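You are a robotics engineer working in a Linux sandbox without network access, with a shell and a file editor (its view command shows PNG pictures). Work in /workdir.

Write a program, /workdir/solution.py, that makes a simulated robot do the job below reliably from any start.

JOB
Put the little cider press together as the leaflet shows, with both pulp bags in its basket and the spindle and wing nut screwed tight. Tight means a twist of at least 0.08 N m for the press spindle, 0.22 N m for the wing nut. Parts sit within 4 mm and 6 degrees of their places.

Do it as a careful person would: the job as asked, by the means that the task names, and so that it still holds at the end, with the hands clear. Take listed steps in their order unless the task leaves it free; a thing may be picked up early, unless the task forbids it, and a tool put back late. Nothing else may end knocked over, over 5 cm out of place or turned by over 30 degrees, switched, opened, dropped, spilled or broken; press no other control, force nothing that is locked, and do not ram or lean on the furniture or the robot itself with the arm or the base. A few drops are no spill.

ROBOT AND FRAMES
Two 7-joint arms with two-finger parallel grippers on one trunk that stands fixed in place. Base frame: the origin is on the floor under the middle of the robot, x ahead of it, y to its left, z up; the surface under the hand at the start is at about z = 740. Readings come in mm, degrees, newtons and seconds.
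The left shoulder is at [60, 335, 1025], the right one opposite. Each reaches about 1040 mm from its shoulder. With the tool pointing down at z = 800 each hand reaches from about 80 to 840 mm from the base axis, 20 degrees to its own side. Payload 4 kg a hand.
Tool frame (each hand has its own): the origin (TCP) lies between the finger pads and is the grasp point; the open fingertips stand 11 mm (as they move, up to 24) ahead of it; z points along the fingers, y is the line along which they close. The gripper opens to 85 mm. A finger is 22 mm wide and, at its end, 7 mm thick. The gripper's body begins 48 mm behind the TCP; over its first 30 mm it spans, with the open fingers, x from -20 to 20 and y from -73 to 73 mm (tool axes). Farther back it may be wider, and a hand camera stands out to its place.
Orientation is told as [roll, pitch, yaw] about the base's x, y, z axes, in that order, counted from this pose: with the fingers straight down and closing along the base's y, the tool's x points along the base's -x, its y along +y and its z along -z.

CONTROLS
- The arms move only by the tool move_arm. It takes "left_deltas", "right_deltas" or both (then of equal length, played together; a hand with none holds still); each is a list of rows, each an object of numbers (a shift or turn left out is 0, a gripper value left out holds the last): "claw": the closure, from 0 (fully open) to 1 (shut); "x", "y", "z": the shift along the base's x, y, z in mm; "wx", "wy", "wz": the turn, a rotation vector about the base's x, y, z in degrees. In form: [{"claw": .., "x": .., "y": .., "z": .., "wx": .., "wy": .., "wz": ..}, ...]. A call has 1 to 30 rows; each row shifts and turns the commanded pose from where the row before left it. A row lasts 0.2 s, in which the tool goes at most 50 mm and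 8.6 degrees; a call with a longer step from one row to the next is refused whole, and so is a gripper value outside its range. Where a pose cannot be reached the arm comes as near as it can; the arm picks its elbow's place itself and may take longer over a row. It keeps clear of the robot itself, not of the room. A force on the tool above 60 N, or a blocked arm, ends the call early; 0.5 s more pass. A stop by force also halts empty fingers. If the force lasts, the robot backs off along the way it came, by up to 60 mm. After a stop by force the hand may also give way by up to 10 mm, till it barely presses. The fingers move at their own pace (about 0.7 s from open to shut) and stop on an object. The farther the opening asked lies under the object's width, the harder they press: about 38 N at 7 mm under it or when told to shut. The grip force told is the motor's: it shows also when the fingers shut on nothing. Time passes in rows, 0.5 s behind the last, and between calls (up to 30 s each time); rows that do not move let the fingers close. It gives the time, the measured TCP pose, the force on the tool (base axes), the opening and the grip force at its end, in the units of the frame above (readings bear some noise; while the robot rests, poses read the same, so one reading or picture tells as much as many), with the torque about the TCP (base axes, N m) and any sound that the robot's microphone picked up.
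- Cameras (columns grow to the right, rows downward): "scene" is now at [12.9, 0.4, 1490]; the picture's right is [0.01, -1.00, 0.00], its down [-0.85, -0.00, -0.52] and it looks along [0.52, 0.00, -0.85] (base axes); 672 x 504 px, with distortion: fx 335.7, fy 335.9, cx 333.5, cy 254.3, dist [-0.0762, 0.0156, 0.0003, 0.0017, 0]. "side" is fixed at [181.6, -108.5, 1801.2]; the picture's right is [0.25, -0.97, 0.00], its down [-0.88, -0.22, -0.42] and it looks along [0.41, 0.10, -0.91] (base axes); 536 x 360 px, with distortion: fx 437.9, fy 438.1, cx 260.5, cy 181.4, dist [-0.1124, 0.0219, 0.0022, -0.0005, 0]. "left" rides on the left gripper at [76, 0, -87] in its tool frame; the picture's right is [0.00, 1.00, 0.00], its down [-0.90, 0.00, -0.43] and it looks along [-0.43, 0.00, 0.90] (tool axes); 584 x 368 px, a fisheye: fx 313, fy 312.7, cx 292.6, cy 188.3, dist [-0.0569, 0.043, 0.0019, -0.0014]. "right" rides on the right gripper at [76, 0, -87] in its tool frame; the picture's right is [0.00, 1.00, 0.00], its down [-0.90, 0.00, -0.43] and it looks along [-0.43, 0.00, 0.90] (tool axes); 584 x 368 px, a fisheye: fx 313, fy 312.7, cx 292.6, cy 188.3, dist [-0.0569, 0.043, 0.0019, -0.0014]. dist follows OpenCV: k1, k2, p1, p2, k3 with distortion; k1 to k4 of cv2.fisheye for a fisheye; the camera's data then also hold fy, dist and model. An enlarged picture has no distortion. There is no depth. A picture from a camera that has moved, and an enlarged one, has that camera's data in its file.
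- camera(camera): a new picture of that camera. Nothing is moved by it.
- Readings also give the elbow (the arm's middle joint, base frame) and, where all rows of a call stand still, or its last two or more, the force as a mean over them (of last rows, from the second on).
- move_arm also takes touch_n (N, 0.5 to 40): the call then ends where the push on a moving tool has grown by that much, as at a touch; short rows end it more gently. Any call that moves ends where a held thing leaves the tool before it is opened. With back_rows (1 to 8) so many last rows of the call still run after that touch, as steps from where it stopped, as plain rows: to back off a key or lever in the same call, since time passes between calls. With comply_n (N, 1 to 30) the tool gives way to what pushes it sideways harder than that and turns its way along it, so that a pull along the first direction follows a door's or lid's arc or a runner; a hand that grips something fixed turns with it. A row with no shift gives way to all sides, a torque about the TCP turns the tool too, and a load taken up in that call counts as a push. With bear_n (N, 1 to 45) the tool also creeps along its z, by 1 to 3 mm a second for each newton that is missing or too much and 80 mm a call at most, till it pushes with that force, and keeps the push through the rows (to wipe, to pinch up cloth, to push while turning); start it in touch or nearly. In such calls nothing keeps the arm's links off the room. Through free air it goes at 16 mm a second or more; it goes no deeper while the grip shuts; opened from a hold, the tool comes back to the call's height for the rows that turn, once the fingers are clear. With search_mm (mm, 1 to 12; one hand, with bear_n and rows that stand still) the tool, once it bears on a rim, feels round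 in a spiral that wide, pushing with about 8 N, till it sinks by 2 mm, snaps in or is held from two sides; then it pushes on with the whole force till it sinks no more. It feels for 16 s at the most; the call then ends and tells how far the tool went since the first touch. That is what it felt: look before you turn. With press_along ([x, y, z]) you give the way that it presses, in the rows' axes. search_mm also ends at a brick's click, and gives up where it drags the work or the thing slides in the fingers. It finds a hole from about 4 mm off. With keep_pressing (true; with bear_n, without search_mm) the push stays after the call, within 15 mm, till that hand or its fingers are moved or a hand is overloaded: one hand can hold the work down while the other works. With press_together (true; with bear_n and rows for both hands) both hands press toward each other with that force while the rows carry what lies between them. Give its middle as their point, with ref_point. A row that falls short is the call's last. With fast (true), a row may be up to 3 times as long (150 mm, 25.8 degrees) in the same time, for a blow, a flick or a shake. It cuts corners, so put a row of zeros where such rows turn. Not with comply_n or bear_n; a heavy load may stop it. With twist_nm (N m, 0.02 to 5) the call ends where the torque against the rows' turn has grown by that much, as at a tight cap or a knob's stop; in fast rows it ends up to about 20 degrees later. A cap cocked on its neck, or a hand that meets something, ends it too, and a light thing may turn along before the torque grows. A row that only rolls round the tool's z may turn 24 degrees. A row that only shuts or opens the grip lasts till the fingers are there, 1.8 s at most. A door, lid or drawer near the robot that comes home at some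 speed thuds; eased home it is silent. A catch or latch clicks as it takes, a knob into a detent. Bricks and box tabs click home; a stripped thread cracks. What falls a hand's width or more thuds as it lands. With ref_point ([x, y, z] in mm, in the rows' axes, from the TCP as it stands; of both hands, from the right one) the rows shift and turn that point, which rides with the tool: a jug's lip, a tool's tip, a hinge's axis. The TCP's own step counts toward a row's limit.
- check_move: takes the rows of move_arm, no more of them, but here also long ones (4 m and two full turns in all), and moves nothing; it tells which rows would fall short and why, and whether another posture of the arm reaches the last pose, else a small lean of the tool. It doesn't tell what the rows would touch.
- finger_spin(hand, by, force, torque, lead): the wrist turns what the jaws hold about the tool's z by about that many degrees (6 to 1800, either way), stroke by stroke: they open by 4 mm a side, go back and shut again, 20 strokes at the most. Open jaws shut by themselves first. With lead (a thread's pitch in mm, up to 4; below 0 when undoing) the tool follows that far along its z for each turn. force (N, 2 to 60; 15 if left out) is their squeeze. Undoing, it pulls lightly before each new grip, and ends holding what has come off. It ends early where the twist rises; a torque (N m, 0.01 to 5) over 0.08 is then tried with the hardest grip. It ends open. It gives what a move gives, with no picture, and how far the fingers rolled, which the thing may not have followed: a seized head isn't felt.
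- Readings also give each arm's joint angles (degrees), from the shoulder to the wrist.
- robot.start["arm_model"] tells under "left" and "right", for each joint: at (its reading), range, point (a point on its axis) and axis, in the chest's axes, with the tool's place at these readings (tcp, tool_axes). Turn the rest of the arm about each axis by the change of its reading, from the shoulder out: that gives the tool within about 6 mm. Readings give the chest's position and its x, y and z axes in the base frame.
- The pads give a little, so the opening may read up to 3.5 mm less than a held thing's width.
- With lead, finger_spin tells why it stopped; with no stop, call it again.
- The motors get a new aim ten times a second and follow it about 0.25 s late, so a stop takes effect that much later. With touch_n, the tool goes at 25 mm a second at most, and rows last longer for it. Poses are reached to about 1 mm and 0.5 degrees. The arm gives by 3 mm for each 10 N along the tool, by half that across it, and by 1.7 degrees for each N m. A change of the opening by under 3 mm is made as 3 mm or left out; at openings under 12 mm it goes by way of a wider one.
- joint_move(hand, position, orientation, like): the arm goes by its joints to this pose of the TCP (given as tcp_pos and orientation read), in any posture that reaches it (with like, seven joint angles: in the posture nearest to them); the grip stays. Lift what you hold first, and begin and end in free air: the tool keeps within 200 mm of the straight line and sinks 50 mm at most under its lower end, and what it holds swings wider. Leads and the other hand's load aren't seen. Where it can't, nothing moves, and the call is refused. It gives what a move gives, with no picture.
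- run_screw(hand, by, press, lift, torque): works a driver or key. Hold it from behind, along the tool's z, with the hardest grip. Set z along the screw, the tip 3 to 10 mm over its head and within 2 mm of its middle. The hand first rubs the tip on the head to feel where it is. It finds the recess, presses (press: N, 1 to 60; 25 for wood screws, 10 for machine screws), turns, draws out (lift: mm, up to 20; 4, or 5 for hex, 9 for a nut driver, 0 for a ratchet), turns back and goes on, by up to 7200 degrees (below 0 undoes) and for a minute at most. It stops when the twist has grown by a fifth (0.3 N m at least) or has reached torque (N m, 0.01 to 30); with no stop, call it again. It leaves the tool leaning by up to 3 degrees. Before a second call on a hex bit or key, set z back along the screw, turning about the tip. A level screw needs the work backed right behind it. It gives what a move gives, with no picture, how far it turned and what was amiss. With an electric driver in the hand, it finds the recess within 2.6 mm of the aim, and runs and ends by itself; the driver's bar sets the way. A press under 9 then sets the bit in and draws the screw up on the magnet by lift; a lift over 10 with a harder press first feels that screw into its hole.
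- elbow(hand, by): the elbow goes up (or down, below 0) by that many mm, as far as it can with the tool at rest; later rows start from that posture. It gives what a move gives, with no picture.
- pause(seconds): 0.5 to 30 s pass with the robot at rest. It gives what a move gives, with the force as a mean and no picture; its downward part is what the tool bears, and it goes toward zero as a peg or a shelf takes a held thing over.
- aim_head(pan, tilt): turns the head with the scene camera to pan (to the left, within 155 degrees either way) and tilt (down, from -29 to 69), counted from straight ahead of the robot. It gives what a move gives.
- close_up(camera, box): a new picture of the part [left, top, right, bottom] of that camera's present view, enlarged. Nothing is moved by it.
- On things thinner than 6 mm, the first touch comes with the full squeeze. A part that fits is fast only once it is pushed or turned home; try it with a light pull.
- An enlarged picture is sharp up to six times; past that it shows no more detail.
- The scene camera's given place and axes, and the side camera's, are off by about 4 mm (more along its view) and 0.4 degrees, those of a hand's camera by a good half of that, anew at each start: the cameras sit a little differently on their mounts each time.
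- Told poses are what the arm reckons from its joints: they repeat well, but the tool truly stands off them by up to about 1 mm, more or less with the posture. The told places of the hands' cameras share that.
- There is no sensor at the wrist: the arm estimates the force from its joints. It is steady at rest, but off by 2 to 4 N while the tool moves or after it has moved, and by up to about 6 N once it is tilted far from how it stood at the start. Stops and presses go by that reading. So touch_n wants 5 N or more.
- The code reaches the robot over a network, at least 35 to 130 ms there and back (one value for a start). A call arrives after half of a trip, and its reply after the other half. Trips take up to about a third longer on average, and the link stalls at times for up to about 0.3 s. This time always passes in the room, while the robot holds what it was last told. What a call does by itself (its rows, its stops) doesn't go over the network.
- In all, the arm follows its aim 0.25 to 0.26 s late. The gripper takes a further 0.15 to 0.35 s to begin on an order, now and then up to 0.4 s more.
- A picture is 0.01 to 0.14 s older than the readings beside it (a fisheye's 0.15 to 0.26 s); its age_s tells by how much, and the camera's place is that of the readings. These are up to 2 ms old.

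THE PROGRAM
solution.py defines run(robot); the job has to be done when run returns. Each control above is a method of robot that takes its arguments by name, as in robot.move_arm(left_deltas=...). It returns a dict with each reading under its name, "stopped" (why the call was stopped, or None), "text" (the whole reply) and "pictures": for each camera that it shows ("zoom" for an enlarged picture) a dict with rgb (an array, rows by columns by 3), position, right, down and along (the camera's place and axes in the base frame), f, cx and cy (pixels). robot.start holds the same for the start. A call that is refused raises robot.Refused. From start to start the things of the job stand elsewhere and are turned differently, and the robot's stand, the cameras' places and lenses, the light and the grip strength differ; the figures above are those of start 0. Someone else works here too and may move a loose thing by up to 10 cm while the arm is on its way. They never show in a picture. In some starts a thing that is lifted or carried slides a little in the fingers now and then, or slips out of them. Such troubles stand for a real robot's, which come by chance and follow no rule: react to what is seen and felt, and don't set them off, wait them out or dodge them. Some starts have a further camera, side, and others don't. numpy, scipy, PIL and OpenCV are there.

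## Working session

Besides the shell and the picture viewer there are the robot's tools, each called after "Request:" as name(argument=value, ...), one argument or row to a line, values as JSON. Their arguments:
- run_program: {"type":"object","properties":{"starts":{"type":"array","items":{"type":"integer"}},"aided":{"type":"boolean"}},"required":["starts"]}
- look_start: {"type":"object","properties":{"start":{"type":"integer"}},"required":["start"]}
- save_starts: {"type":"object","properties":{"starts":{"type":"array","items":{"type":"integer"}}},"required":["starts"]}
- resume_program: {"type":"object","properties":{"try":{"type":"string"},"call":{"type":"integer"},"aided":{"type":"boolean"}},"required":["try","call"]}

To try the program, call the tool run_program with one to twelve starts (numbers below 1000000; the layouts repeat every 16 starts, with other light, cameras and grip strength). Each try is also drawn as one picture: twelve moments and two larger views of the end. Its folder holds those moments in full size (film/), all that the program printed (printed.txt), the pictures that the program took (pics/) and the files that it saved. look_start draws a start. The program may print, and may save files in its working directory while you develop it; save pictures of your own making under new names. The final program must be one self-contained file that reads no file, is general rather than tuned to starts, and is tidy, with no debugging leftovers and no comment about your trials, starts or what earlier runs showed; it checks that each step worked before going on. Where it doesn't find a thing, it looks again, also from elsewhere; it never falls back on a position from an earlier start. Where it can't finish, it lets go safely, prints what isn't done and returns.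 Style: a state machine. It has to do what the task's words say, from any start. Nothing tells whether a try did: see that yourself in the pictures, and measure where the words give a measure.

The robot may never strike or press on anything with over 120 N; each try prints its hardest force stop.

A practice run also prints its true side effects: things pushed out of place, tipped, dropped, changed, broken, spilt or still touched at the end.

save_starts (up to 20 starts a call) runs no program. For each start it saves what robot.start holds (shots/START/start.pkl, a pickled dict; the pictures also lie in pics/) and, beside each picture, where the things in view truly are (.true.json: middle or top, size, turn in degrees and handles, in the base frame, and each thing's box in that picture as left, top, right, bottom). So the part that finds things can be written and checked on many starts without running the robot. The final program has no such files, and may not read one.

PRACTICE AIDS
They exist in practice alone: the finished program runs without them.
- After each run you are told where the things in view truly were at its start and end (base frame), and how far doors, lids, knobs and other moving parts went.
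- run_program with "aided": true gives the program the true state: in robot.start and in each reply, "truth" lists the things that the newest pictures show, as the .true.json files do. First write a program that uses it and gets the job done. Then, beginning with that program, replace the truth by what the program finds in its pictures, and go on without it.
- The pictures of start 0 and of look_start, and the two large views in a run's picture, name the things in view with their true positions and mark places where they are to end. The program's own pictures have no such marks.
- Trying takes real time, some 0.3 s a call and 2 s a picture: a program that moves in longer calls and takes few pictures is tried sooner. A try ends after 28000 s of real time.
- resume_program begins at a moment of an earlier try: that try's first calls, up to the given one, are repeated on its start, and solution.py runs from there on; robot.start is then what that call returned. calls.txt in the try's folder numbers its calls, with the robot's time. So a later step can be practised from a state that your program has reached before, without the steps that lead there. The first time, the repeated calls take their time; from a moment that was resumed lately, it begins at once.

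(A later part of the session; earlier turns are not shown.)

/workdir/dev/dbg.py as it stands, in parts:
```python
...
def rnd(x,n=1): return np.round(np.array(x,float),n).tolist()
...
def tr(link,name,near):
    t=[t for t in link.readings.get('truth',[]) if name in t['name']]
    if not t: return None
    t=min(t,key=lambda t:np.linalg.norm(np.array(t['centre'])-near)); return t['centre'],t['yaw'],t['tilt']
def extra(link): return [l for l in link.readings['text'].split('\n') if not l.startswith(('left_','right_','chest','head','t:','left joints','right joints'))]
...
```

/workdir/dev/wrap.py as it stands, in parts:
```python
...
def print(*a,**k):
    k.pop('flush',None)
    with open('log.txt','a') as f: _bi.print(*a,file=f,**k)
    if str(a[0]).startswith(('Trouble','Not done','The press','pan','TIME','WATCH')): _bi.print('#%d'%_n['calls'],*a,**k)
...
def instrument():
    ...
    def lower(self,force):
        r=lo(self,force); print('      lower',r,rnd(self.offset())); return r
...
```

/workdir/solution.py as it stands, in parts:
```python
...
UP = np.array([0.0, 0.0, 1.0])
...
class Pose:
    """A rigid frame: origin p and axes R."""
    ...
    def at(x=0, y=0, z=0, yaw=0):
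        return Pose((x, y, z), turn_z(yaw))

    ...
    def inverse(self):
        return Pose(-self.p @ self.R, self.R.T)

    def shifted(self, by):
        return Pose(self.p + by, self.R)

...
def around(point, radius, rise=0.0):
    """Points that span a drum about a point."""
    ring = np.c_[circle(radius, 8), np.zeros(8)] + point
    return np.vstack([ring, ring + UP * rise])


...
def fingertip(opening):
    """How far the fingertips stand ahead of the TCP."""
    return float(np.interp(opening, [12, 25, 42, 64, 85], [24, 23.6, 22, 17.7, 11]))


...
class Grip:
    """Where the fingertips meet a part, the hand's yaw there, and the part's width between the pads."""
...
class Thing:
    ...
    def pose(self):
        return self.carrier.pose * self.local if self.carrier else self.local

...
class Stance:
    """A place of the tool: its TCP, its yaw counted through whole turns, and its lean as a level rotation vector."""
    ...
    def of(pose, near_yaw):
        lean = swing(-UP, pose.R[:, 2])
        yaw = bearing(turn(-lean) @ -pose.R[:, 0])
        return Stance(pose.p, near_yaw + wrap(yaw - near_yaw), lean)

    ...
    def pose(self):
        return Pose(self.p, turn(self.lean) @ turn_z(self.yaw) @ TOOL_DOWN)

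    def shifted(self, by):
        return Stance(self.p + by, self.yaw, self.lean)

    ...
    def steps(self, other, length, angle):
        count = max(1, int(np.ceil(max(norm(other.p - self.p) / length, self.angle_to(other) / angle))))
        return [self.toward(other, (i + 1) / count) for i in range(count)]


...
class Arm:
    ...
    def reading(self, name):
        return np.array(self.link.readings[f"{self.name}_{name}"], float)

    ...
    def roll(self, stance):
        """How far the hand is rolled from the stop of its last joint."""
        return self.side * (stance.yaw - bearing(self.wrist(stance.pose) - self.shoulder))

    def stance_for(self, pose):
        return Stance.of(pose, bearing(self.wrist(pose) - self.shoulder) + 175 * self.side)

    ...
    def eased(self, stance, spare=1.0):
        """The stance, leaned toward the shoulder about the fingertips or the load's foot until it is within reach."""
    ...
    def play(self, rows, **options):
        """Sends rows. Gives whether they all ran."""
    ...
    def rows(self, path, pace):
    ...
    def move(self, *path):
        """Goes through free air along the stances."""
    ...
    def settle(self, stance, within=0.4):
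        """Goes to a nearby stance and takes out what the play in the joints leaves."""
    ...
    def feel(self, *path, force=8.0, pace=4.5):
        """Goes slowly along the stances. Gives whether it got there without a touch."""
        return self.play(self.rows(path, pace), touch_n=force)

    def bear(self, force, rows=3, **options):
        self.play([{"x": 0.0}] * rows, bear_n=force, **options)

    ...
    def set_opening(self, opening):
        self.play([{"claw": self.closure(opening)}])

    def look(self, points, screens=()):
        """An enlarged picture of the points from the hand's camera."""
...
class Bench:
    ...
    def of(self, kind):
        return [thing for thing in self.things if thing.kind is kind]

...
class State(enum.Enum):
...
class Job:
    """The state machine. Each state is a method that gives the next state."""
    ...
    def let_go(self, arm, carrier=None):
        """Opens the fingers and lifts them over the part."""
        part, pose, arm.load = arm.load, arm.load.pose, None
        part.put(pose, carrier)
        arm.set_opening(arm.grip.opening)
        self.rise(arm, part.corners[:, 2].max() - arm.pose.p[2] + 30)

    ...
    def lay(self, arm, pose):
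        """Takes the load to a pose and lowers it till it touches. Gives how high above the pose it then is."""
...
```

View /tmp/a.png

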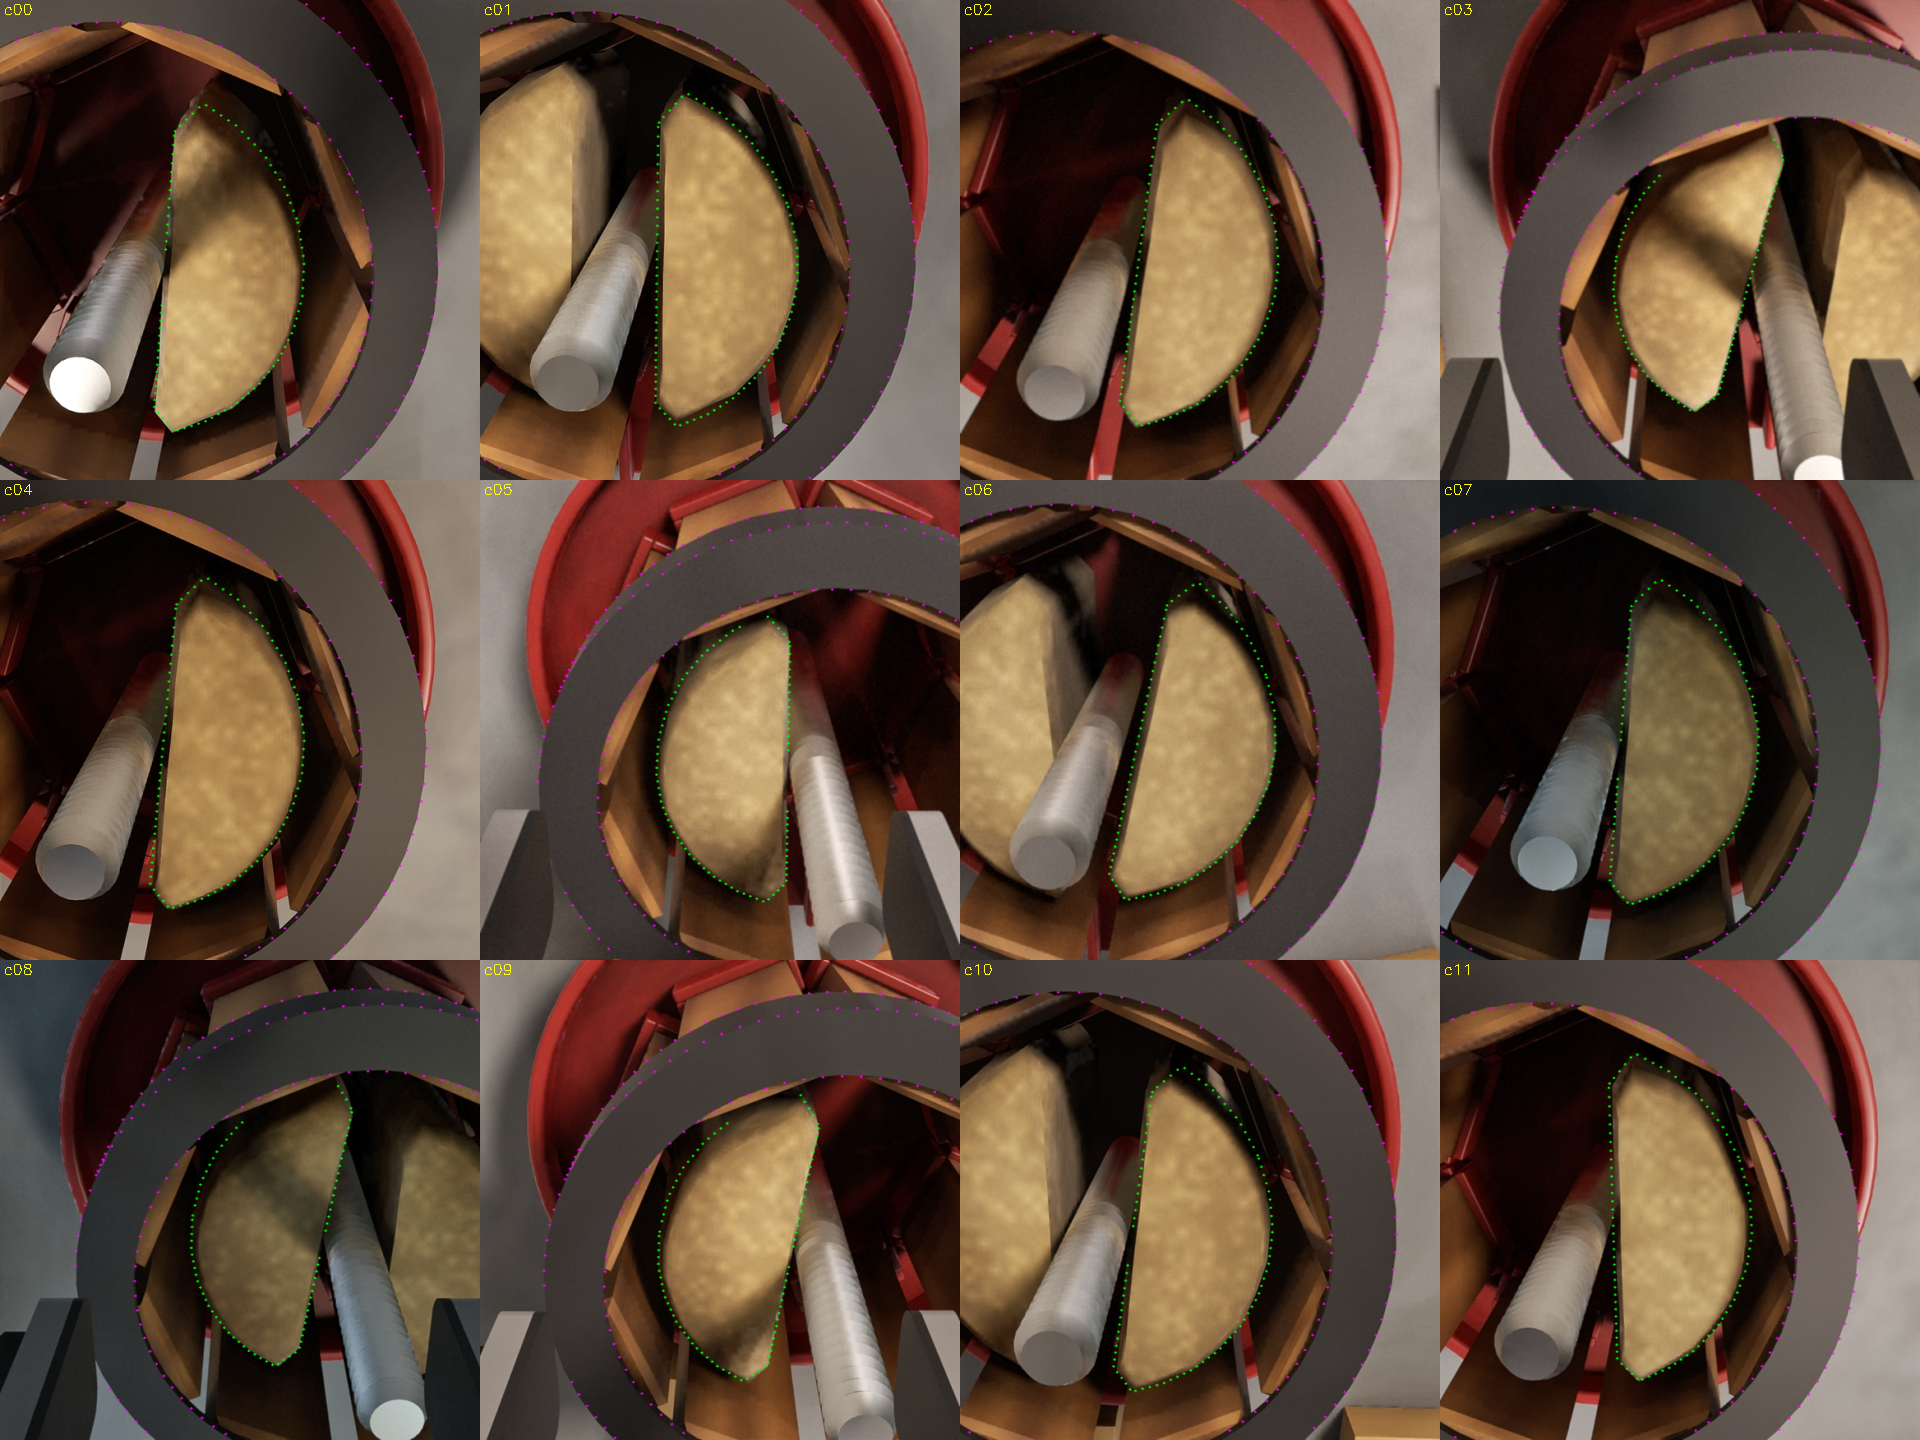

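```bash
cd /workdir; for s in 49 58 48; do echo == $s; awk '/SCREW_NUT/{f=1} f' runs/029_start$s/log.txt | cut -c7-170 | sed 's/stopped in row//; s/(left hand): the//' | tail -22; done; grep -h "stop\[l\]" runs/029_start{48,50,54}/log.txt | head -8 | cut -c1-150; tail -5 runs/029_start49/calls.txt | cut -c1-300
```

```text
== 49
#899 screw_nut [0.1, -0.2, 0.2] [0.0, -0.0, 0.3] q0.90
#904 twist T[-0.07, -0.08, 0.19] z958.9
#908 screw_nut [-0.1, -0.6, -0.4] [0.0, -0.0, 0.0] q0.90
#911 twist T[0.01, -0.2, 0.26] z956.8
#915 screw_nut [0.4, -0.1, -0.1] [-0.0, -0.0, 0.2] q0.90
#922 twist T[-0.11, -0.42, 0.29] z955.8
#926 screw_nut [-0.1, 0.4, 0.0] [0.0, 0.0, 0.1] q0.88
#933 twist T[0.01, -0.34, 0.1] z955.1
#937 screw_nut [-0.8, 0.1, 0.5] [0.0, 0.0, 0.3] q0.88
#944 twist T[0.16, -0.2, 0.11] z954.9
#945 twist T[-0.14, -0.28, 0.21] z954.4
#946 twist T[-0.18, -0.49, 0.22] z954.2
#950 screw_nut [-0.0, 0.0, -0.2] [0.0, 0.0, 3.3] q0.85
#957 twist T[0.07, -0.4, 0.02] z952.0
#957 stop[l]  12  torque grew by  F[-2.7, -1.1, 2.1] T[0.07, -0.4, 0.02] z952.0 
1802 r3043 CHECK 
#961 seated wing nut [1.6, -0.3, 2.2] [-0.4, 0.7, -1.2] q0.48 
1803 r3045 SURVEY 
survey pan 1.51
1809 r3056 FINISH 
ess is put together.
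14.2 173.7 739.8 yaw -92.4 tilt 0.0) calls 970 t 1808.7 real 3056
== 58
#740 twist T[-0.09, -0.06, 0.09] z958.1
#744 screw_nut [0.1, -0.0, 0.1] [0.0, -0.0, 0.3] q0.89
#751 twist T[-0.02, -0.05, 0.2] z957.2
#755 screw_nut [0.7, 0.1, 0.4] [-0.0, 0.0, 0.2] q0.88
#761 twist T[0.19, -0.16, 0.17] z957.0
#765 screw_nut [0.1, 0.6, -0.3] [-0.0, 0.0, 0.3] q0.89
#771 twist T[-0.14, 0.1, 0.07] z955.7
#772 twist T[-0.04, 0.01, 0.16] z955.2
#773 twist T[0.12, -0.21, 0.15] z955.2
#777 screw_nut [-0.1, -0.3, 0.4] [-0.0, -0.0, 0.1] q0.90
#784 twist T[-0.13, 0.12, 0.11] z955.3
#785 twist T[0.33, -0.06, -0.04] z953.4
#789 screw_nut [0.1, -0.2, 2.9] [-0.0, -0.0, -0.3] q0.47
#796 twist T[-0.19, -0.09, 0.07] z955.1
#796 stop[l]  11  torque grew by  F[-1.7, -0.4, 0.6] T[-0.19, -0.09, 0.07] z955.1 
1550 r2636 CHECK 
#800 seated wing nut [-0.1, -0.3, 1.4] [-0.1, -0.2, -1.4] q0.45 
1551 r2638 SURVEY 
survey pan 1.74
1557 r2649 FINISH 
ess is put together.
82.3 165.0 740.8 yaw 78.7 tilt 0.0) calls 809 t 1556.8 real 2649
== 48
#851 screw_nut [0.2, -0.3, 0.6] [-0.0, 0.0, 0.6] q0.92
#858 twist T[-0.08, 0.19, 0.0] z960.1
#862 screw_nut [0.3, -0.5, 0.9] [0.0, 0.0, 0.8] q0.89
#869 twist T[0.01, -0.08, -0.04] z959.1
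#873 screw_nut [0.6, -0.2, 0.5] [-0.0, 0.0, 0.2] q0.90
#880 twist T[-0.02, 0.03, 0.05] z957.8
#884 screw_nut [0.8, -0.2, 0.8] [-0.0, 0.0, 0.5] q0.92
#889 twist T[-0.22, 0.23, 0.04] z956.6
#893 screw_nut [0.3, -0.4, 1.0] [-0.0, 0.0, 0.5] q0.90
#898 twist T[0.05, 0.14, -0.09] z956.0
#902 screw_nut [0.5, -0.3, 1.0] [-0.0, 0.0, 0.4] q0.91
#908 twist T[0.16, 0.16, -0.07] z956.2
#912 screw_nut [0.4, -0.3, 0.1] [-0.0, 0.0, 0.3] q0.88
#919 twist T[-0.05, 0.32, -0.04] z954.8
#919 stop[l]  17  torque grew by  F[2.4, 0.3, -1.3] T[-0.05, 0.32, -0.04] z954.8 
1696 r2765 CHECK 
#923 seated wing nut [-0.5, 0.0, 3.7] [-0.6, 0.5, 0.4] q0.51 
1697 r2768 SURVEY 
survey pan 1.50
1703 r2779 FINISH 
ess is put together.
37.4 -20.8 740.7 yaw -171.9 tilt 0.0) calls 932 t 1703.1 real 2779
      #29 stop[l] stopped in row 9 (left hand): the force on the too F[1.8, 1.9, -0.8] T[-0.23, 0.23, 0.06] z800.3 
      #62 stop[l] stopped in row 7 (left hand): the force on the too F[2.2, 1.9, -1.7] T[0.11, -0.12, 0.13] z889.0 
      #88 stop[l] stopped in row 7 (left hand): the force on the too F[3.5, 0.8, -2.3] T[-0.2, 0.23, 0.14] z888.6 
      #114 stop[l] stopped in row 6 (left hand): the force on the too F[3.3, 0.1, -1.5] T[0.09, 0.07, 0.15] z888.4 
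      #140 stop[l] stopped in row 6 (left hand): the force on the too F[1.9, -0.5, -1.3] T[0.07, 0.18, 0.06] z887.8 
      #166 stop[l] stopped in row 6 (left hand): the force on the too F[3.1, 0.9, -1.3] T[-0.07, 0.35, 0.03] z888.5 
      #194 stop[l] stopped in row 7 (left hand): the force on the too F[2.6, 1.6, -1.7] T[-0.15, 0.19, 0.06] z888.6 
      #219 stop[l] stopped in row 6 (left hand): the force on the too F[2.6, 0.6, -0.9] T[0.2, 0.1, -0.05] z888.5 
966 1809.0 s close_up
967 1809.1 s close_up
968 1809.2 s close_up
969 1809.3 s close_up
970 1809.4 s close_up
```

```bash
cd /workdir; cat > dev/e13.py <<'E'

def run(robot):
    instrument(); job=Job(robot); B=job.bench; L=job.link
    st=State.SURVEY
    while st is not State.CHOOSE: st=getattr(job,st.name.lower())()
    arm=job.builder; pan=B.pan
    B.steps=[B.steps[3]]+B.steps[4:]+B.steps[:3]
    while st is not State.SEAT: st=getattr(job,st.name.lower())()
    plan=job.plan; bag=plan.part; goal0=plan.goal; place=pan.pose*goal0
    def true(name,near):
        c,yaw,tilt=tr(L,name,near); return Pose.at(c[0],c[1],c[2],yaw),tilt
    def rel():
        arm.look(around(pan.pose.p+UP*80,110)); Q,tilt=true('bag',pan.pose.p); e=place.inverse()*Q; return e,tilt,Q
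    job.lay(arm,place); job.let_go(arm,pan)
    def hand(pose,h):
        return min((arm.stance_for(pose*Grip((0,0,h),y,OP).tool) for y in (0,180)),key=lambda s:abs(arm.roll(s)-175))
    for OP,N,dx,dy,da in ((34,8,0,4,0),(34,8,0,-4,0),(34,8,0,0,6),(34,8,0,-4,-8),(34,5,0,4,8),(34,14,0,-4,-8),(34,14,0,4,8),(34,8,2,0,0),(34,8,-2,0,0),(20,8,0,-4,-8),(20,8,0,4,8),(34,3,0,-4,-8),(34,22,0,4,8)):
        e0,t0,Q=rel(); now=Pose.at(Q.p[0],Q.p[1],place.p[2],Q.yaw); to=now*Pose.at(dx,dy,0,da)
        arm.set_opening(OP); arm.move(arm.eased(hand(now,140))); arm.move(arm.eased(hand(now,110))); arm.settle(arm.eased(hand(now,110)))
        arm.feel(hand(now,98),force=5,pace=1.5); z=arm.pose.p[2]-fingertip(OP)-place.p[2]
        arm.bear(N,2)
        a=arm.goal; b=Stance.of(to*now.inverse()*a.pose,a.yaw); n=0
        ok=arm.play(arm.rows([b],0.8)+[{'x':0.}]*2,bear_n=N); F=arm.reading('wrist_force'); T=arm.reading('wrist_torque'); e1,t1,_=rel(); went=now.R.T@(arm.pose.p-a.p)
        arm.feel(arm.goal.shifted(UP*8),force=20,pace=2); arm.move(arm.eased(arm.goal.shifted(UP*30))); e2,t2,_=rel()
        d1,d2=e0.inverse()*e1,e0.inverse()*e2
        print('pan drag',OP,N,(dx,dy,da),'z%.1f'%z,'went',rnd(went),'held',rnd(d1.p[:2]),'%.0f'%d1.yaw,t1,'after',rnd(d2.p[:2]),'%.0f'%d2.yaw,t2,'F',rnd(now.R.T@F),ok)
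        if t2>3: break
    print('pan text',extra(L))
E
cat src/[a-z]_*.py dev/dbg.py dev/wrap.py dev/e13.py > solution.py; python3 -c "import solution"; for s in 55 51; do grep -B6 -A3 "left the fingers" runs/029_start$s/log.txt | cut -c1-200; done
```

```text
#289 t503 r763 SURVEY 
      survey pan 1.57, lp bag 1.75, lp bag 1.75, holder 1.66, hoop 1.84, board 1.91, board 1.81, block 1.74, block 1.67, ng nut 1.62, washer 1.23
#298 t508 r778 PICK hoop left (662.9 350.1 740.3 yaw 0.0 tilt 0.0)
      #302 find hoop 1.44 (660.4 348.3 740.3 yaw 0.0 tilt 0.0)
#308 t528 r798 SEAT 
      #309 stop[l] stopped in row 5 (left hand): the held thing left  F[0.0, 1.0, -1.3] T[-0.3, 0.04, 0.01] z909.7 ['stopped in row 5 (left hand): the held thing left the tool; the commanded pose is n
Trouble while the robot puts the part into its seat: the hoop has left the fingers.
#309 t530 r801 RECOVER 
#310 t532 r804 SURVEY 
      survey pan 1.55, lp bag 1.75, lp bag 1.73, holder 1.63, hoop 1.84, board 1.92, board 1.80, block 1.76, block 1.66, ng nut 1.61, washer 1.24
--
#712 t1312 r2019 PICK washer left (480.0 -180.0 740.3 yaw 30.0 tilt 0.0)
      #718 find washer 1.34 (480.3 -179.2 740.3 yaw 0.0 tilt 0.0)
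#718 t1326 r2034 PICK washer left (480.3 -179.2 740.3 yaw 0.0 tilt 0.0)
      #722 find washer 1.35 (480.4 -179.6 740.3 yaw 0.0 tilt 0.0)
#726 t1338 r2048 SEAT 
      #727 stop[l] stopped in row 7 (left hand): the held thing left  F[0.6, -0.1, -0.9] T[-0.07, 0.16, -0.03] z952.0 ['stopped in row 7 (left hand): the held thing left the tool; the commanded pose i
Trouble while the robot puts the part into its seat: the washer has left the fingers.
#727 t1340 r2052 RECOVER 
#728 t1342 r2054 SURVEY 
      survey pan 1.59, ng nut 1.64, washer 1.30
#648 t1179 r1837 SURVEY 
      survey pan 1.65, block 1.66, block 1.60, ng nut 1.43, washer 1.34
#657 t1184 r1849 PICK block right (599.7 -300.0 739.5 yaw 126.3 tilt 0.0)
      #661 find block 1.37 (597.8 -299.4 739.5 yaw 124.7 tilt 0.0)
#668 t1203 r1868 SET_DOWN 
      #671 stop[r] stopped in row 4 (right hand): the held thing left F[-1.4, -2.9, 1.6] T[0.28, -0.2, 0.09] z833.0 ['stopped in row 4 (right hand): the held thing left the tool; the commanded pose is
Trouble while the robot sets the part down within the builder's reach: the block has left the fingers.
#671 t1208 r1875 RECOVER 
#672 t1210 r1876 SURVEY 
      survey pan 1.64, block 1.71, block 1.67, ng nut 1.48, washer 1.34
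```

Request:
run_program(
  starts=[49,58,63],
  aided=true,
)

```text
start 49: the program ran to its end; ended at 294 s after 237 calls; force stops 0; side effects: none; picture: runs/031_start49/film.png
truly, at the start (base frame, mm): cider press pan middle [501.0, 170.0, 767.0], turned -92.0 degrees; oak stave middle [416.0, 485.0, 805.0], turned -90.0 degrees; oak stave middle [416.0, 435.0, 805.0], turned -90.0 degrees; oak stave middle [416.0, 385.0, 805.0], turned -90.0 degrees; oak stave middle [416.0, 335.0, 805.0], turned -90.0 degrees; oak stave middle [471.0, 485.0, 805.0], turned -90.0 degrees; oak stave middle [471.0, 435.0, 805.0], turned -90.0 degrees; oak stave middle [471.0, 385.0, 805.0], turned -90.0 degrees; oak stave middle [471.0, 335.0, 805.0], turned -90.0 degrees; basket hoop middle [658.0, 445.0, 749.0], turned 171.0 degrees; pulp bag middle [662.0, 91.0, 792.0], turned 8.0 degrees; half round board middle [597.0, -298.0, 753.0], turned 49.0 degrees; pressing block middle [448.0, -201.0, 752.0], turned 91.0 degrees; pulp bag middle [638.0, -57.0, 792.0], turned 150.0 degrees; half round board middle [501.0, 17.0, 753.0], turned -79.0 degrees; pressing block middle [402.0, -11.0, 752.0], turned 76.0 degrees
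truly, at the end (base frame, mm): cider press pan middle [501.0, 170.0, 767.0], turned -92.0 degrees; oak stave middle [416.0, 485.0, 805.0], turned -90.0 degrees; oak stave middle [416.0, 435.0, 805.0], turned -90.0 degrees; oak stave middle [416.0, 385.0, 805.0], turned -90.0 degrees; oak stave middle [416.0, 335.0, 805.0], turned -90.0 degrees; oak stave middle [471.0, 485.0, 805.0], turned -90.0 degrees; oak stave middle [471.0, 435.0, 805.0], turned -90.0 degrees; oak stave middle [471.0, 385.0, 805.0], turned -90.0 degrees; oak stave middle [471.0, 335.0, 805.0], turned -90.0 degrees; basket hoop middle [658.0, 445.0, 749.0], turned 171.0 degrees; pulp bag middle [514.0, 141.0, 828.0], turned -89.0 degrees; half round board middle [597.0, -298.0, 753.0], turned 49.0 degrees; pressing block middle [448.0, -201.0, 752.0], turned 91.0 degrees; pulp bag middle [638.0, -57.0, 792.0], turned 150.0 degrees; half round board middle [501.0, 17.0, 753.0], turned -79.0 degrees; pressing block middle [402.0, -11.0, 752.0], turned 76.0 degrees
#74 pan drag 34 8 (0, 4, 0) z103.9 went [0.5, 3.2, 0.1] held [1.0, 2.0] 0 0 after [1.0, 2.0] 0 0 F [-1.1, -3.3, 7.5] True
#87 pan drag 34 8 (0, -4, 0) z103.9 went [0.2, -1.8, 0.5] held [0.0, 0.0] 0 1 after [0.0, 0.0] 0 0 F [0.5, 2.4, 9.0] True
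#99 pan drag 34 8 (0, 0, 6) z104.2 went [0.5, -0.0, 0.0] held [-1.0, -0.0] 3 0 after [-1.0, -0.0] 3 0 F [-2.5, -2.0, 8.2] True
#114 pan drag 34 8 (0, -4, -8) z103.8 went [0.9, -3.9, 0.5] held [1.0, -0.0] -3 0 after [1.0, -0.0] -3 0 F [1.3, -1.6, 7.9] True
#126 pan drag 34 5 (0, 4, 8) z103.9 went [0.1, 3.4, 0.4] held [0.0, 0.0] 1 0 after [0.0, 0.0] 1 0 F [-0.6, -1.9, 4.8] True
#137 pan drag 34 14 (0, -4, -8) z104.2 went [1.4, -2.5, -0.1] held [0.0, 0.0] -1 0 after [0.0, 0.0] -1 0 F [0.6, 1.2, 13.1] True
#152 pan drag 34 14 (0, 4, 8) z104.2 went [-0.1, 2.7, 0.1] held [1.0, 0.0] 1 0 after [1.0, 0.0] 1 0 F [-0.6, -4.4, 13.9] True
#167 pan drag 34 8 (2, 0, 0) z104.3 went [-0.2, -0.0, -0.1] held [0.0, 0.0] 0 0 after [-1.0, 0.0] 0 0 F [-1.9, -1.5, 6.7] True
#182 pan drag 34 8 (-2, 0, 0) z103.8 went [-0.3, 0.1, 0.5] held [0.0, 0.0] 0 0 after [0.0, 0.0] 0 0 F [2.5, -0.6, 8.7] True
#194 pan drag 20 8 (0, -4, -8) z104.0 went [0.6, -3.9, -0.1] held [0.0, 0.0] 0 0 after [1.0, -0.0] 0 0 F [2.1, 0.1, 7.6] True
#209 pan drag 20 8 (0, 4, 8) z104.0 went [1.3, 3.6, 0.0] held [0.0, 1.0] 1 0 after [0.0, 1.0] 1 0 F [2.2, -0.7, 7.4] True
#224 pan drag 34 3 (0, -4, -8) z104.2 went [-0.3, -4.6, -0.3] held [0.0, 0.0] 0 0 after [0.0, 0.0] 0 0 F [1.5, -0.5, 3.0] True
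#237 pan drag 34 22 (0, 4, 8) z104.3 went [-0.4, 0.4, 0.9] held [0.0, 0.0] 0 0 after [0.0, 0.0] 0 0 F [1.6, -0.8, 1.4] False
#237 pan text ['1.79 times; it has an f, cx and cy of its own']

start 58: the program ran to its end; ended at 284 s after 223 calls; force stops 0; side effects: none; picture: runs/031_start58/film.png
truly, at the start (base frame, mm): cider press pan middle [494.0, 161.0, 767.0], turned 79.0 degrees; oak stave middle [416.0, 485.0, 805.0], turned -90.0 degrees; oak stave middle [416.0, 435.0, 805.0], turned -90.0 degrees; oak stave middle [416.0, 385.0, 805.0], turned -90.0 degrees; oak stave middle [416.0, 335.0, 805.0], turned -90.0 degrees; oak stave middle [471.0, 485.0, 805.0], turned -90.0 degrees; oak stave middle [471.0, 435.0, 805.0], turned -90.0 degrees; oak stave middle [471.0, 385.0, 805.0], turned -90.0 degrees; oak stave middle [471.0, 335.0, 805.0], turned -90.0 degrees; basket hoop middle [655.0, 489.0, 749.0], turned -127.0 degrees; pulp bag middle [687.0, 25.0, 792.0], turned 6.0 degrees; half round board middle [573.0, -92.0, 753.0], turned 43.0 degrees; pressing block middle [447.0, -205.0, 752.0], turned 74.0 degrees; pulp bag middle [335.0, -112.0, 792.0], turned 158.0 degrees; half round board middle [728.0, -145.0, 753.0], turned -160.0 degrees; pressing block middle [432.0, -44.0, 752.0], turned 2.0 degrees
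truly, at the end (base frame, mm): cider press pan middle [494.0, 161.0, 767.0], turned 79.0 degrees; oak stave middle [416.0, 485.0, 805.0], turned -90.0 degrees; oak stave middle [416.0, 435.0, 805.0], turned -90.0 degrees; oak stave middle [416.0, 385.0, 805.0], turned -90.0 degrees; oak stave middle [416.0, 335.0, 805.0], turned -90.0 degrees; oak stave middle [471.0, 485.0, 805.0], turned -90.0 degrees; oak stave middle [471.0, 435.0, 805.0], turned -90.0 degrees; oak stave middle [471.0, 385.0, 805.0], turned -90.0 degrees; oak stave middle [471.0, 335.0, 805.0], turned -90.0 degrees; basket hoop middle [655.0, 489.0, 749.0], turned -127.0 degrees; pulp bag middle [687.0, 25.0, 792.0], turned 6.0 degrees; half round board middle [573.0, -92.0, 753.0], turned 43.0 degrees; pressing block middle [447.0, -205.0, 752.0], turned 74.0 degrees; pulp bag middle [480.0, 134.0, 828.0], turned -94.0 degrees; half round board middle [728.0, -145.0, 753.0], turned -160.0 degrees; pressing block middle [432.0, -44.0, 752.0], turned 2.0 degrees
#72 pan drag 34 8 (0, 4, 0) z102.9 went [-0.1, 3.6, 0.7] held [0.4, 3.1] 0 0 after [0.4, 3.1] 0 0 F [1.6, -0.5, 7.2] True
#83 pan drag 34 8 (0, -4, 0) z103.0 went [0.4, -1.4, 0.4] held [0.0, 0.0] 0 1 after [0.0, 0.0] 0 0 F [-0.6, 1.5, 8.7] True
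#95 pan drag 34 8 (0, 0, 6) z103.7 went [0.2, 0.6, -0.4] held [0.0, 0.0] 3 0 after [0.0, 0.0] 3 0 F [-1.9, -2.0, 9.2] True
#110 pan drag 34 8 (0, -4, -8) z103.4 went [1.3, -3.0, -0.1] held [0.0, 0.0] 0 0 after [1.0, 0.1] -1 0 F [2.0, -0.9, 8.7] True
#125 pan drag 34 5 (0, 4, 8) z103.0 went [0.8, 3.9, 0.2] held [0.7, 2.1] 5 0 after [0.7, 2.1] 5 0 F [0.5, -1.8, 4.5] True
#139 pan drag 34 14 (0, -4, -8) z103.3 went [1.1, -1.9, -0.2] held [0.0, 0.0] -3 0 after [0.0, 0.0] -3 0 F [-0.7, -1.3, 14.2] True
#154 pan drag 34 14 (0, 4, 8) z103.5 went [0.0, 3.1, -0.4] held [1.0, 0.1] 3 0 after [1.0, 0.1] 3 0 F [1.1, -3.0, 16.0] True
#165 pan drag 34 8 (2, 0, 0) z103.0 went [0.4, 0.1, 0.4] held [0.0, 0.0] 0 0 after [-1.0, -0.1] 0 0 F [-2.1, -1.3, 8.0] True
#178 pan drag 34 8 (-2, 0, 0) z103.2 went [-0.5, -0.7, 0.2] held [0.0, 0.0] 0 0 after [0.0, 0.0] 0 0 F [2.8, -1.7, 9.8] True
#189 pan drag 20 8 (0, -4, -8) z103.5 went [1.3, -3.9, -0.0] held [0.0, 0.0] 0 0 after [0.0, 0.0] 0 0 F [1.3, -0.1, 8.0] True
#201 pan drag 20 8 (0, 4, 8) z103.4 went [-0.6, 3.2, -0.0] held [1.0, 0.1] 0 0 after [1.0, 0.1] 0 0 F [-0.7, -2.6, 6.7] True
#212 pan drag 34 3 (0, -4, -8) z103.4 went [-0.1, -4.6, 0.2] held [0.0, 0.0] -1 0 after [0.0, 0.0] -1 0 F [0.8, -1.9, 1.8] True
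#223 pan drag 34 22 (0, 4, 8) z103.3 went [-0.6, 3.2, 0.1] held [0.0, 0.0] 1 0 after [0.0, 0.0] 1 0 F [-1.7, -6.9, 22.9] True
#223 pan text ['1.73 times; it has an f, cx and cy of its own']

start 63: the program ran to its end; ended at 279 s after 243 calls; force stops 0; side effects: none; picture: runs/031_start63/film.png
truly, at the start (base frame, mm): cider press pan middle [496.0, 189.0, 767.0], turned -1.0 degrees; oak stave middle [466.0, 485.0, 805.0], turned -90.0 degrees; oak stave middle [466.0, 435.0, 805.0], turned -90.0 degrees; oak stave middle [466.0, 385.0, 805.0], turned -90.0 degrees; oak stave middle [466.0, 335.0, 805.0], turned -90.0 degrees; oak stave middle [521.0, 485.0, 805.0], turned -90.0 degrees; oak stave middle [521.0, 435.0, 805.0], turned -90.0 degrees; oak stave middle [521.0, 385.0, 805.0], turned -90.0 degrees; oak stave middle [521.0, 335.0, 805.0], turned -90.0 degrees; basket hoop middle [671.0, 477.0, 749.0], turned 26.0 degrees; pulp bag middle [653.0, -107.0, 792.0], turned 166.0 degrees; half round board middle [699.0, 138.0, 753.0], turned 83.0 degrees; pressing block middle [587.0, -198.0, 752.0], turned 121.0 degrees; pulp bag middle [453.0, -183.0, 792.0], turned -147.0 degrees; half round board middle [644.0, -310.0, 753.0], turned -106.0 degrees; pressing block middle [553.0, 14.0, 752.0], turned -25.0 degrees
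truly, at the end (base frame, mm): cider press pan middle [496.0, 189.0, 767.0], turned -1.0 degrees; oak stave middle [466.0, 485.0, 805.0], turned -90.0 degrees; oak stave middle [466.0, 435.0, 805.0], turned -90.0 degrees; oak stave middle [466.0, 385.0, 805.0], turned -90.0 degrees; oak stave middle [466.0, 335.0, 805.0], turned -90.0 degrees; oak stave middle [521.0, 485.0, 805.0], turned -90.0 degrees; oak stave middle [521.0, 435.0, 805.0], turned -90.0 degrees; oak stave middle [521.0, 385.0, 805.0], turned -90.0 degrees; oak stave middle [521.0, 335.0, 805.0], turned -90.0 degrees; basket hoop middle [671.0, 477.0, 749.0], turned 26.0 degrees; pulp bag middle [653.0, -107.0, 792.0], turned 166.0 degrees; half round board middle [699.0, 138.0, 753.0], turned 83.0 degrees; pressing block middle [587.0, -198.0, 752.0], turned 121.0 degrees; pulp bag middle [524.0, 198.0, 828.0], turned -3.0 degrees; half round board middle [644.0, -310.0, 753.0], turned -106.0 degrees; pressing block middle [553.0, 14.0, 752.0], turned -25.0 degrees
#73 pan drag 34 8 (0, 4, 0) z104.1 went [0.3, 1.2, 0.6] held [0.0, 0.0] -0 0 after [0.0, 0.0] -0 0 F [1.3, -4.4, 6.7] True
#86 pan drag 34 8 (0, -4, 0) z104.4 went [0.2, -2.1, 0.0] held [0.0, 0.0] -0 0 after [0.0, 0.0] -0 0 F [1.3, 4.1, 8.1] True
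#100 pan drag 34 8 (0, 0, 6) z103.8 went [0.2, 0.8, 0.5] held [0.0, 0.0] 1 0 after [0.0, 0.0] 1 0 F [2.4, -0.2, 5.8] True
#115 pan drag 34 8 (0, -4, -8) z104.5 went [1.4, -3.6, -0.1] held [1.0, -1.0] -4 0 after [1.0, -1.0] -4 0 F [1.9, 1.6, 7.8] True
#130 pan drag 34 5 (0, 4, 8) z104.4 went [-1.1, 3.7, -0.0] held [0.0, 0.0] 1 0 after [0.0, 0.0] 1 0 F [1.9, -0.9, 4.8] True
#143 pan drag 34 14 (0, -4, -8) z104.2 went [0.8, -4.7, 0.3] held [1.0, 0.1] -2 0 after [1.0, 0.1] -2 0 F [0.5, 1.3, 13.4] True
#158 pan drag 34 14 (0, 4, 8) z104.5 went [0.2, 2.9, -0.2] held [0.0, 0.0] 1 0 after [0.0, 0.0] 1 0 F [-1.6, -2.8, 13.8] True
#172 pan drag 34 8 (2, 0, 0) z104.6 went [1.8, 0.3, 0.1] held [0.0, 0.0] -1 1 after [-1.0, -0.1] -1 0 F [0.0, -0.2, 7.8] True
#183 pan drag 34 8 (-2, 0, 0) z104.7 went [-0.7, -0.1, -0.1] held [0.0, 0.0] -0 0 after [0.0, 0.0] -0 0 F [3.9, 0.7, 7.7] True
#198 pan drag 20 8 (0, -4, -8) z104.4 went [0.6, -3.6, -0.3] held [1.0, 0.1] -1 0 after [1.0, 0.1] -1 0 F [0.8, 2.6, 8.2] True
#213 pan drag 20 8 (0, 4, 8) z104.5 went [1.3, 3.7, -0.2] held [0.0, 0.0] 1 0 after [0.0, 0.0] 1 0 F [2.7, -0.6, 7.2] True
#228 pan drag 34 3 (0, -4, -8) z104.3 went [-0.5, -3.8, 0.0] held [0.0, 0.0] -1 0 after [0.0, 0.0] -1 0 F [1.4, 2.5, 4.1] True
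#243 pan drag 34 22 (0, 4, 8) z104.6 went [0.2, 1.8, -0.1] held [-1.0, -0.1] 3 0 after [-1.0, -0.1] 3 0 F [-1.7, -1.3, 21.8] True
#243 pan text ['1.75 times; it has an f, cx and cy of its own']
```

```bash
cd /workdir; timeout 200 python3 /tmp/q8.py | grep -v "pan err"; grep -h "^drop\|^air\|^spin" runs/030_start*/log.txt | grep drop | cut -c1-120
```

```text
48 pre [0.8, -2.6, 30.3] yaw -1.4 tilt [-0.1, 0.3] post [-2.2, -5.7] yaw -7
48 pre [-1.0, -1.9, 31.3] yaw 0.4 tilt [-0.0, -0.3] post [-0.5, -2.6] yaw -3
49 pre [-1.5, -0.5, 31.3] yaw 2.5 tilt [-0.1, -0.1] post [-0.3, -2.0] yaw -7
49 pre [0.6, 0.8, 33.0] yaw 2.8 tilt [-0.1, -0.3] post [-0.3, -6.1] yaw -9
50 pre [-1.0, -2.0, 32.4] yaw -0.3 tilt [0.0, -0.3] post [-1.4, -4.6] yaw -7
51 pre [0.5, 0.2, 35.1] yaw 2.1 tilt [0.2, -0.2] post [-2.6, 2.0] yaw 3
51 pre [0.6, -0.6, 31.9] yaw 1.5 tilt [0.0, -0.1] post [1.0, -4.5] yaw -12
54 pre [-0.2, -1.0, 33.3] yaw 0.8 tilt [0.2, -0.3] post [-2.3, -4.2] yaw -5
54 pre [0.3, -1.0, 35.2] yaw 0.7 tilt [-0.1, 0.1] post [-2.3, -5.2] yaw -9
55 pre [0.5, -1.0, 34.8] yaw 1.3 tilt [-0.4, 0.3] post [-1.6, -1.9] yaw -7
55 pre [0.8, -2.4, 32.6] yaw 0.4 tilt [-0.3, -0.2] post [-2.5, -3.9] yaw -8
58 pre [-0.6, -1.4, 33.0] yaw 1.2 tilt [-0.1, -0.1] post [-0.6, 1.9] yaw 1
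58 pre [1.0, -0.2, 33.9] yaw 0.7 tilt [0.1, 0.2] post [-1.9, -5.1] yaw -7
59 pre [-0.2, -0.9, 32.1] yaw 1.8 tilt [-0.1, -0.0] post [-2.6, -4.4] yaw -5
59 pre [0.4, -1.5, 31.9] yaw 0.8 tilt [-0.1, -0.1] post [-1.9, -2.4] yaw -7
62 pre [0.5, -1.0, 33.1] yaw 1.0 tilt [-0.1, -0.4] post [-0.3, 0.8] yaw -1
63 pre [0.8, -3.0, 31.2] yaw 0.2 tilt [-0.1, -0.0] post [-1.1, -3.5] yaw -2
63 pre [0.0, -0.0, 32.6] yaw 1.6 tilt [0.0, 0.1] post [-0.7, -1.5] yaw -6
drop 0 0 53 before [0.3, -1.9] 0 0 after [37.2, 30.2] 141 94 []
drop 0 1.5 85 before [-0.4, -1.1] -0 1 after [-2.3, -4.1] -11 0 
drop 0 0 53 before [0.7, -3.0] 1 2 after [-72.8, 10.4] -17 90 []
drop 0 1.5 85 before [0.1, -0.4] 2 1 after [-4.2, -3.6] -14 0 
drop 0 0 53 before [-1.1, 0.3] 1 1 after [36.6, 21.8] 141 94 []
drop 2 1.5 85 before [0.1, 0.6] -1 0 after [-0.3, -4.4] -13 0 
drop 2 0 85 before [0.0, -0.4] 0 1 after [45.4, 13.7] 142 94 
drop 2 0 53 before [-0.2, 0.5] -0 0 after [-4.2, -2.6] -11 0 
drop 0 0 53 before [0.8, -1.5] 1 1 after [30.5, 20.0] -48 90 []
```

```bash
cd /workdir; cat > /tmp/r5.py <<'E'
import re,glob
for f in sorted(glob.glob('runs/02[3-9]_*/log.txt')):
    kind=None; out=[]; n=0
    for l in open(f):
        m=re.search(r'PICK (.*?) (left|right)',l)
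        if m: kind=m[1]
        m=re.search(r'#(\d+) load \[(.*?)\] \[(.*?)\] q\((.*?)\)',l)
        if m:
            n+=1; p=eval(m[2])
            if p[2]>2.5: out.append('%s %.0f'%(kind,p[2]))
        if 'left the fingers' in l: out.append('OUT '+kind)
    print(f[5:17],n,out)
E
python3 /tmp/r5.py; ls start0/pics; python3 - <<'E'
import cv2
im=cv2.imread('/workdir/start0/pics/000_scene.png'); print(im.shape)
E
```

```text
026_start2/l 0 []
026_start33/ 9 ['stave 8', 'stave 14']
026_start36/ 8 []
026_start39/ 16 []
026_start45/ 10 ['stave 16']
026_start8/l 8 []
028_start8/l 16 ['block 4', 'block 4', 'block 3']
029_start48/ 25 ['pulp bag 3', 'pulp bag 3']
029_start49/ 25 []
029_start50/ 20 ['pulp bag 12']
029_start51/ 25 ['stave 6', 'pulp bag 3', 'OUT block']
029_start53/ 12 ['stave 3', 'stave 14', 'stave 4']
029_start54/ 18 []
029_start55/ 26 ['OUT hoop', 'spindle 20', 'OUT washer', 'washer 3']
029_start57/ 11 []
029_start58/ 21 []
029_start59/ 23 ['pulp bag 13']
029_start62/ 12 []
029_start63/ 23 []
000_left.json
000_left.png
000_right.json
000_right.png
000_scene.json
000_scene.png
000_side.json
000_side.png
(504, 672, 3)
```

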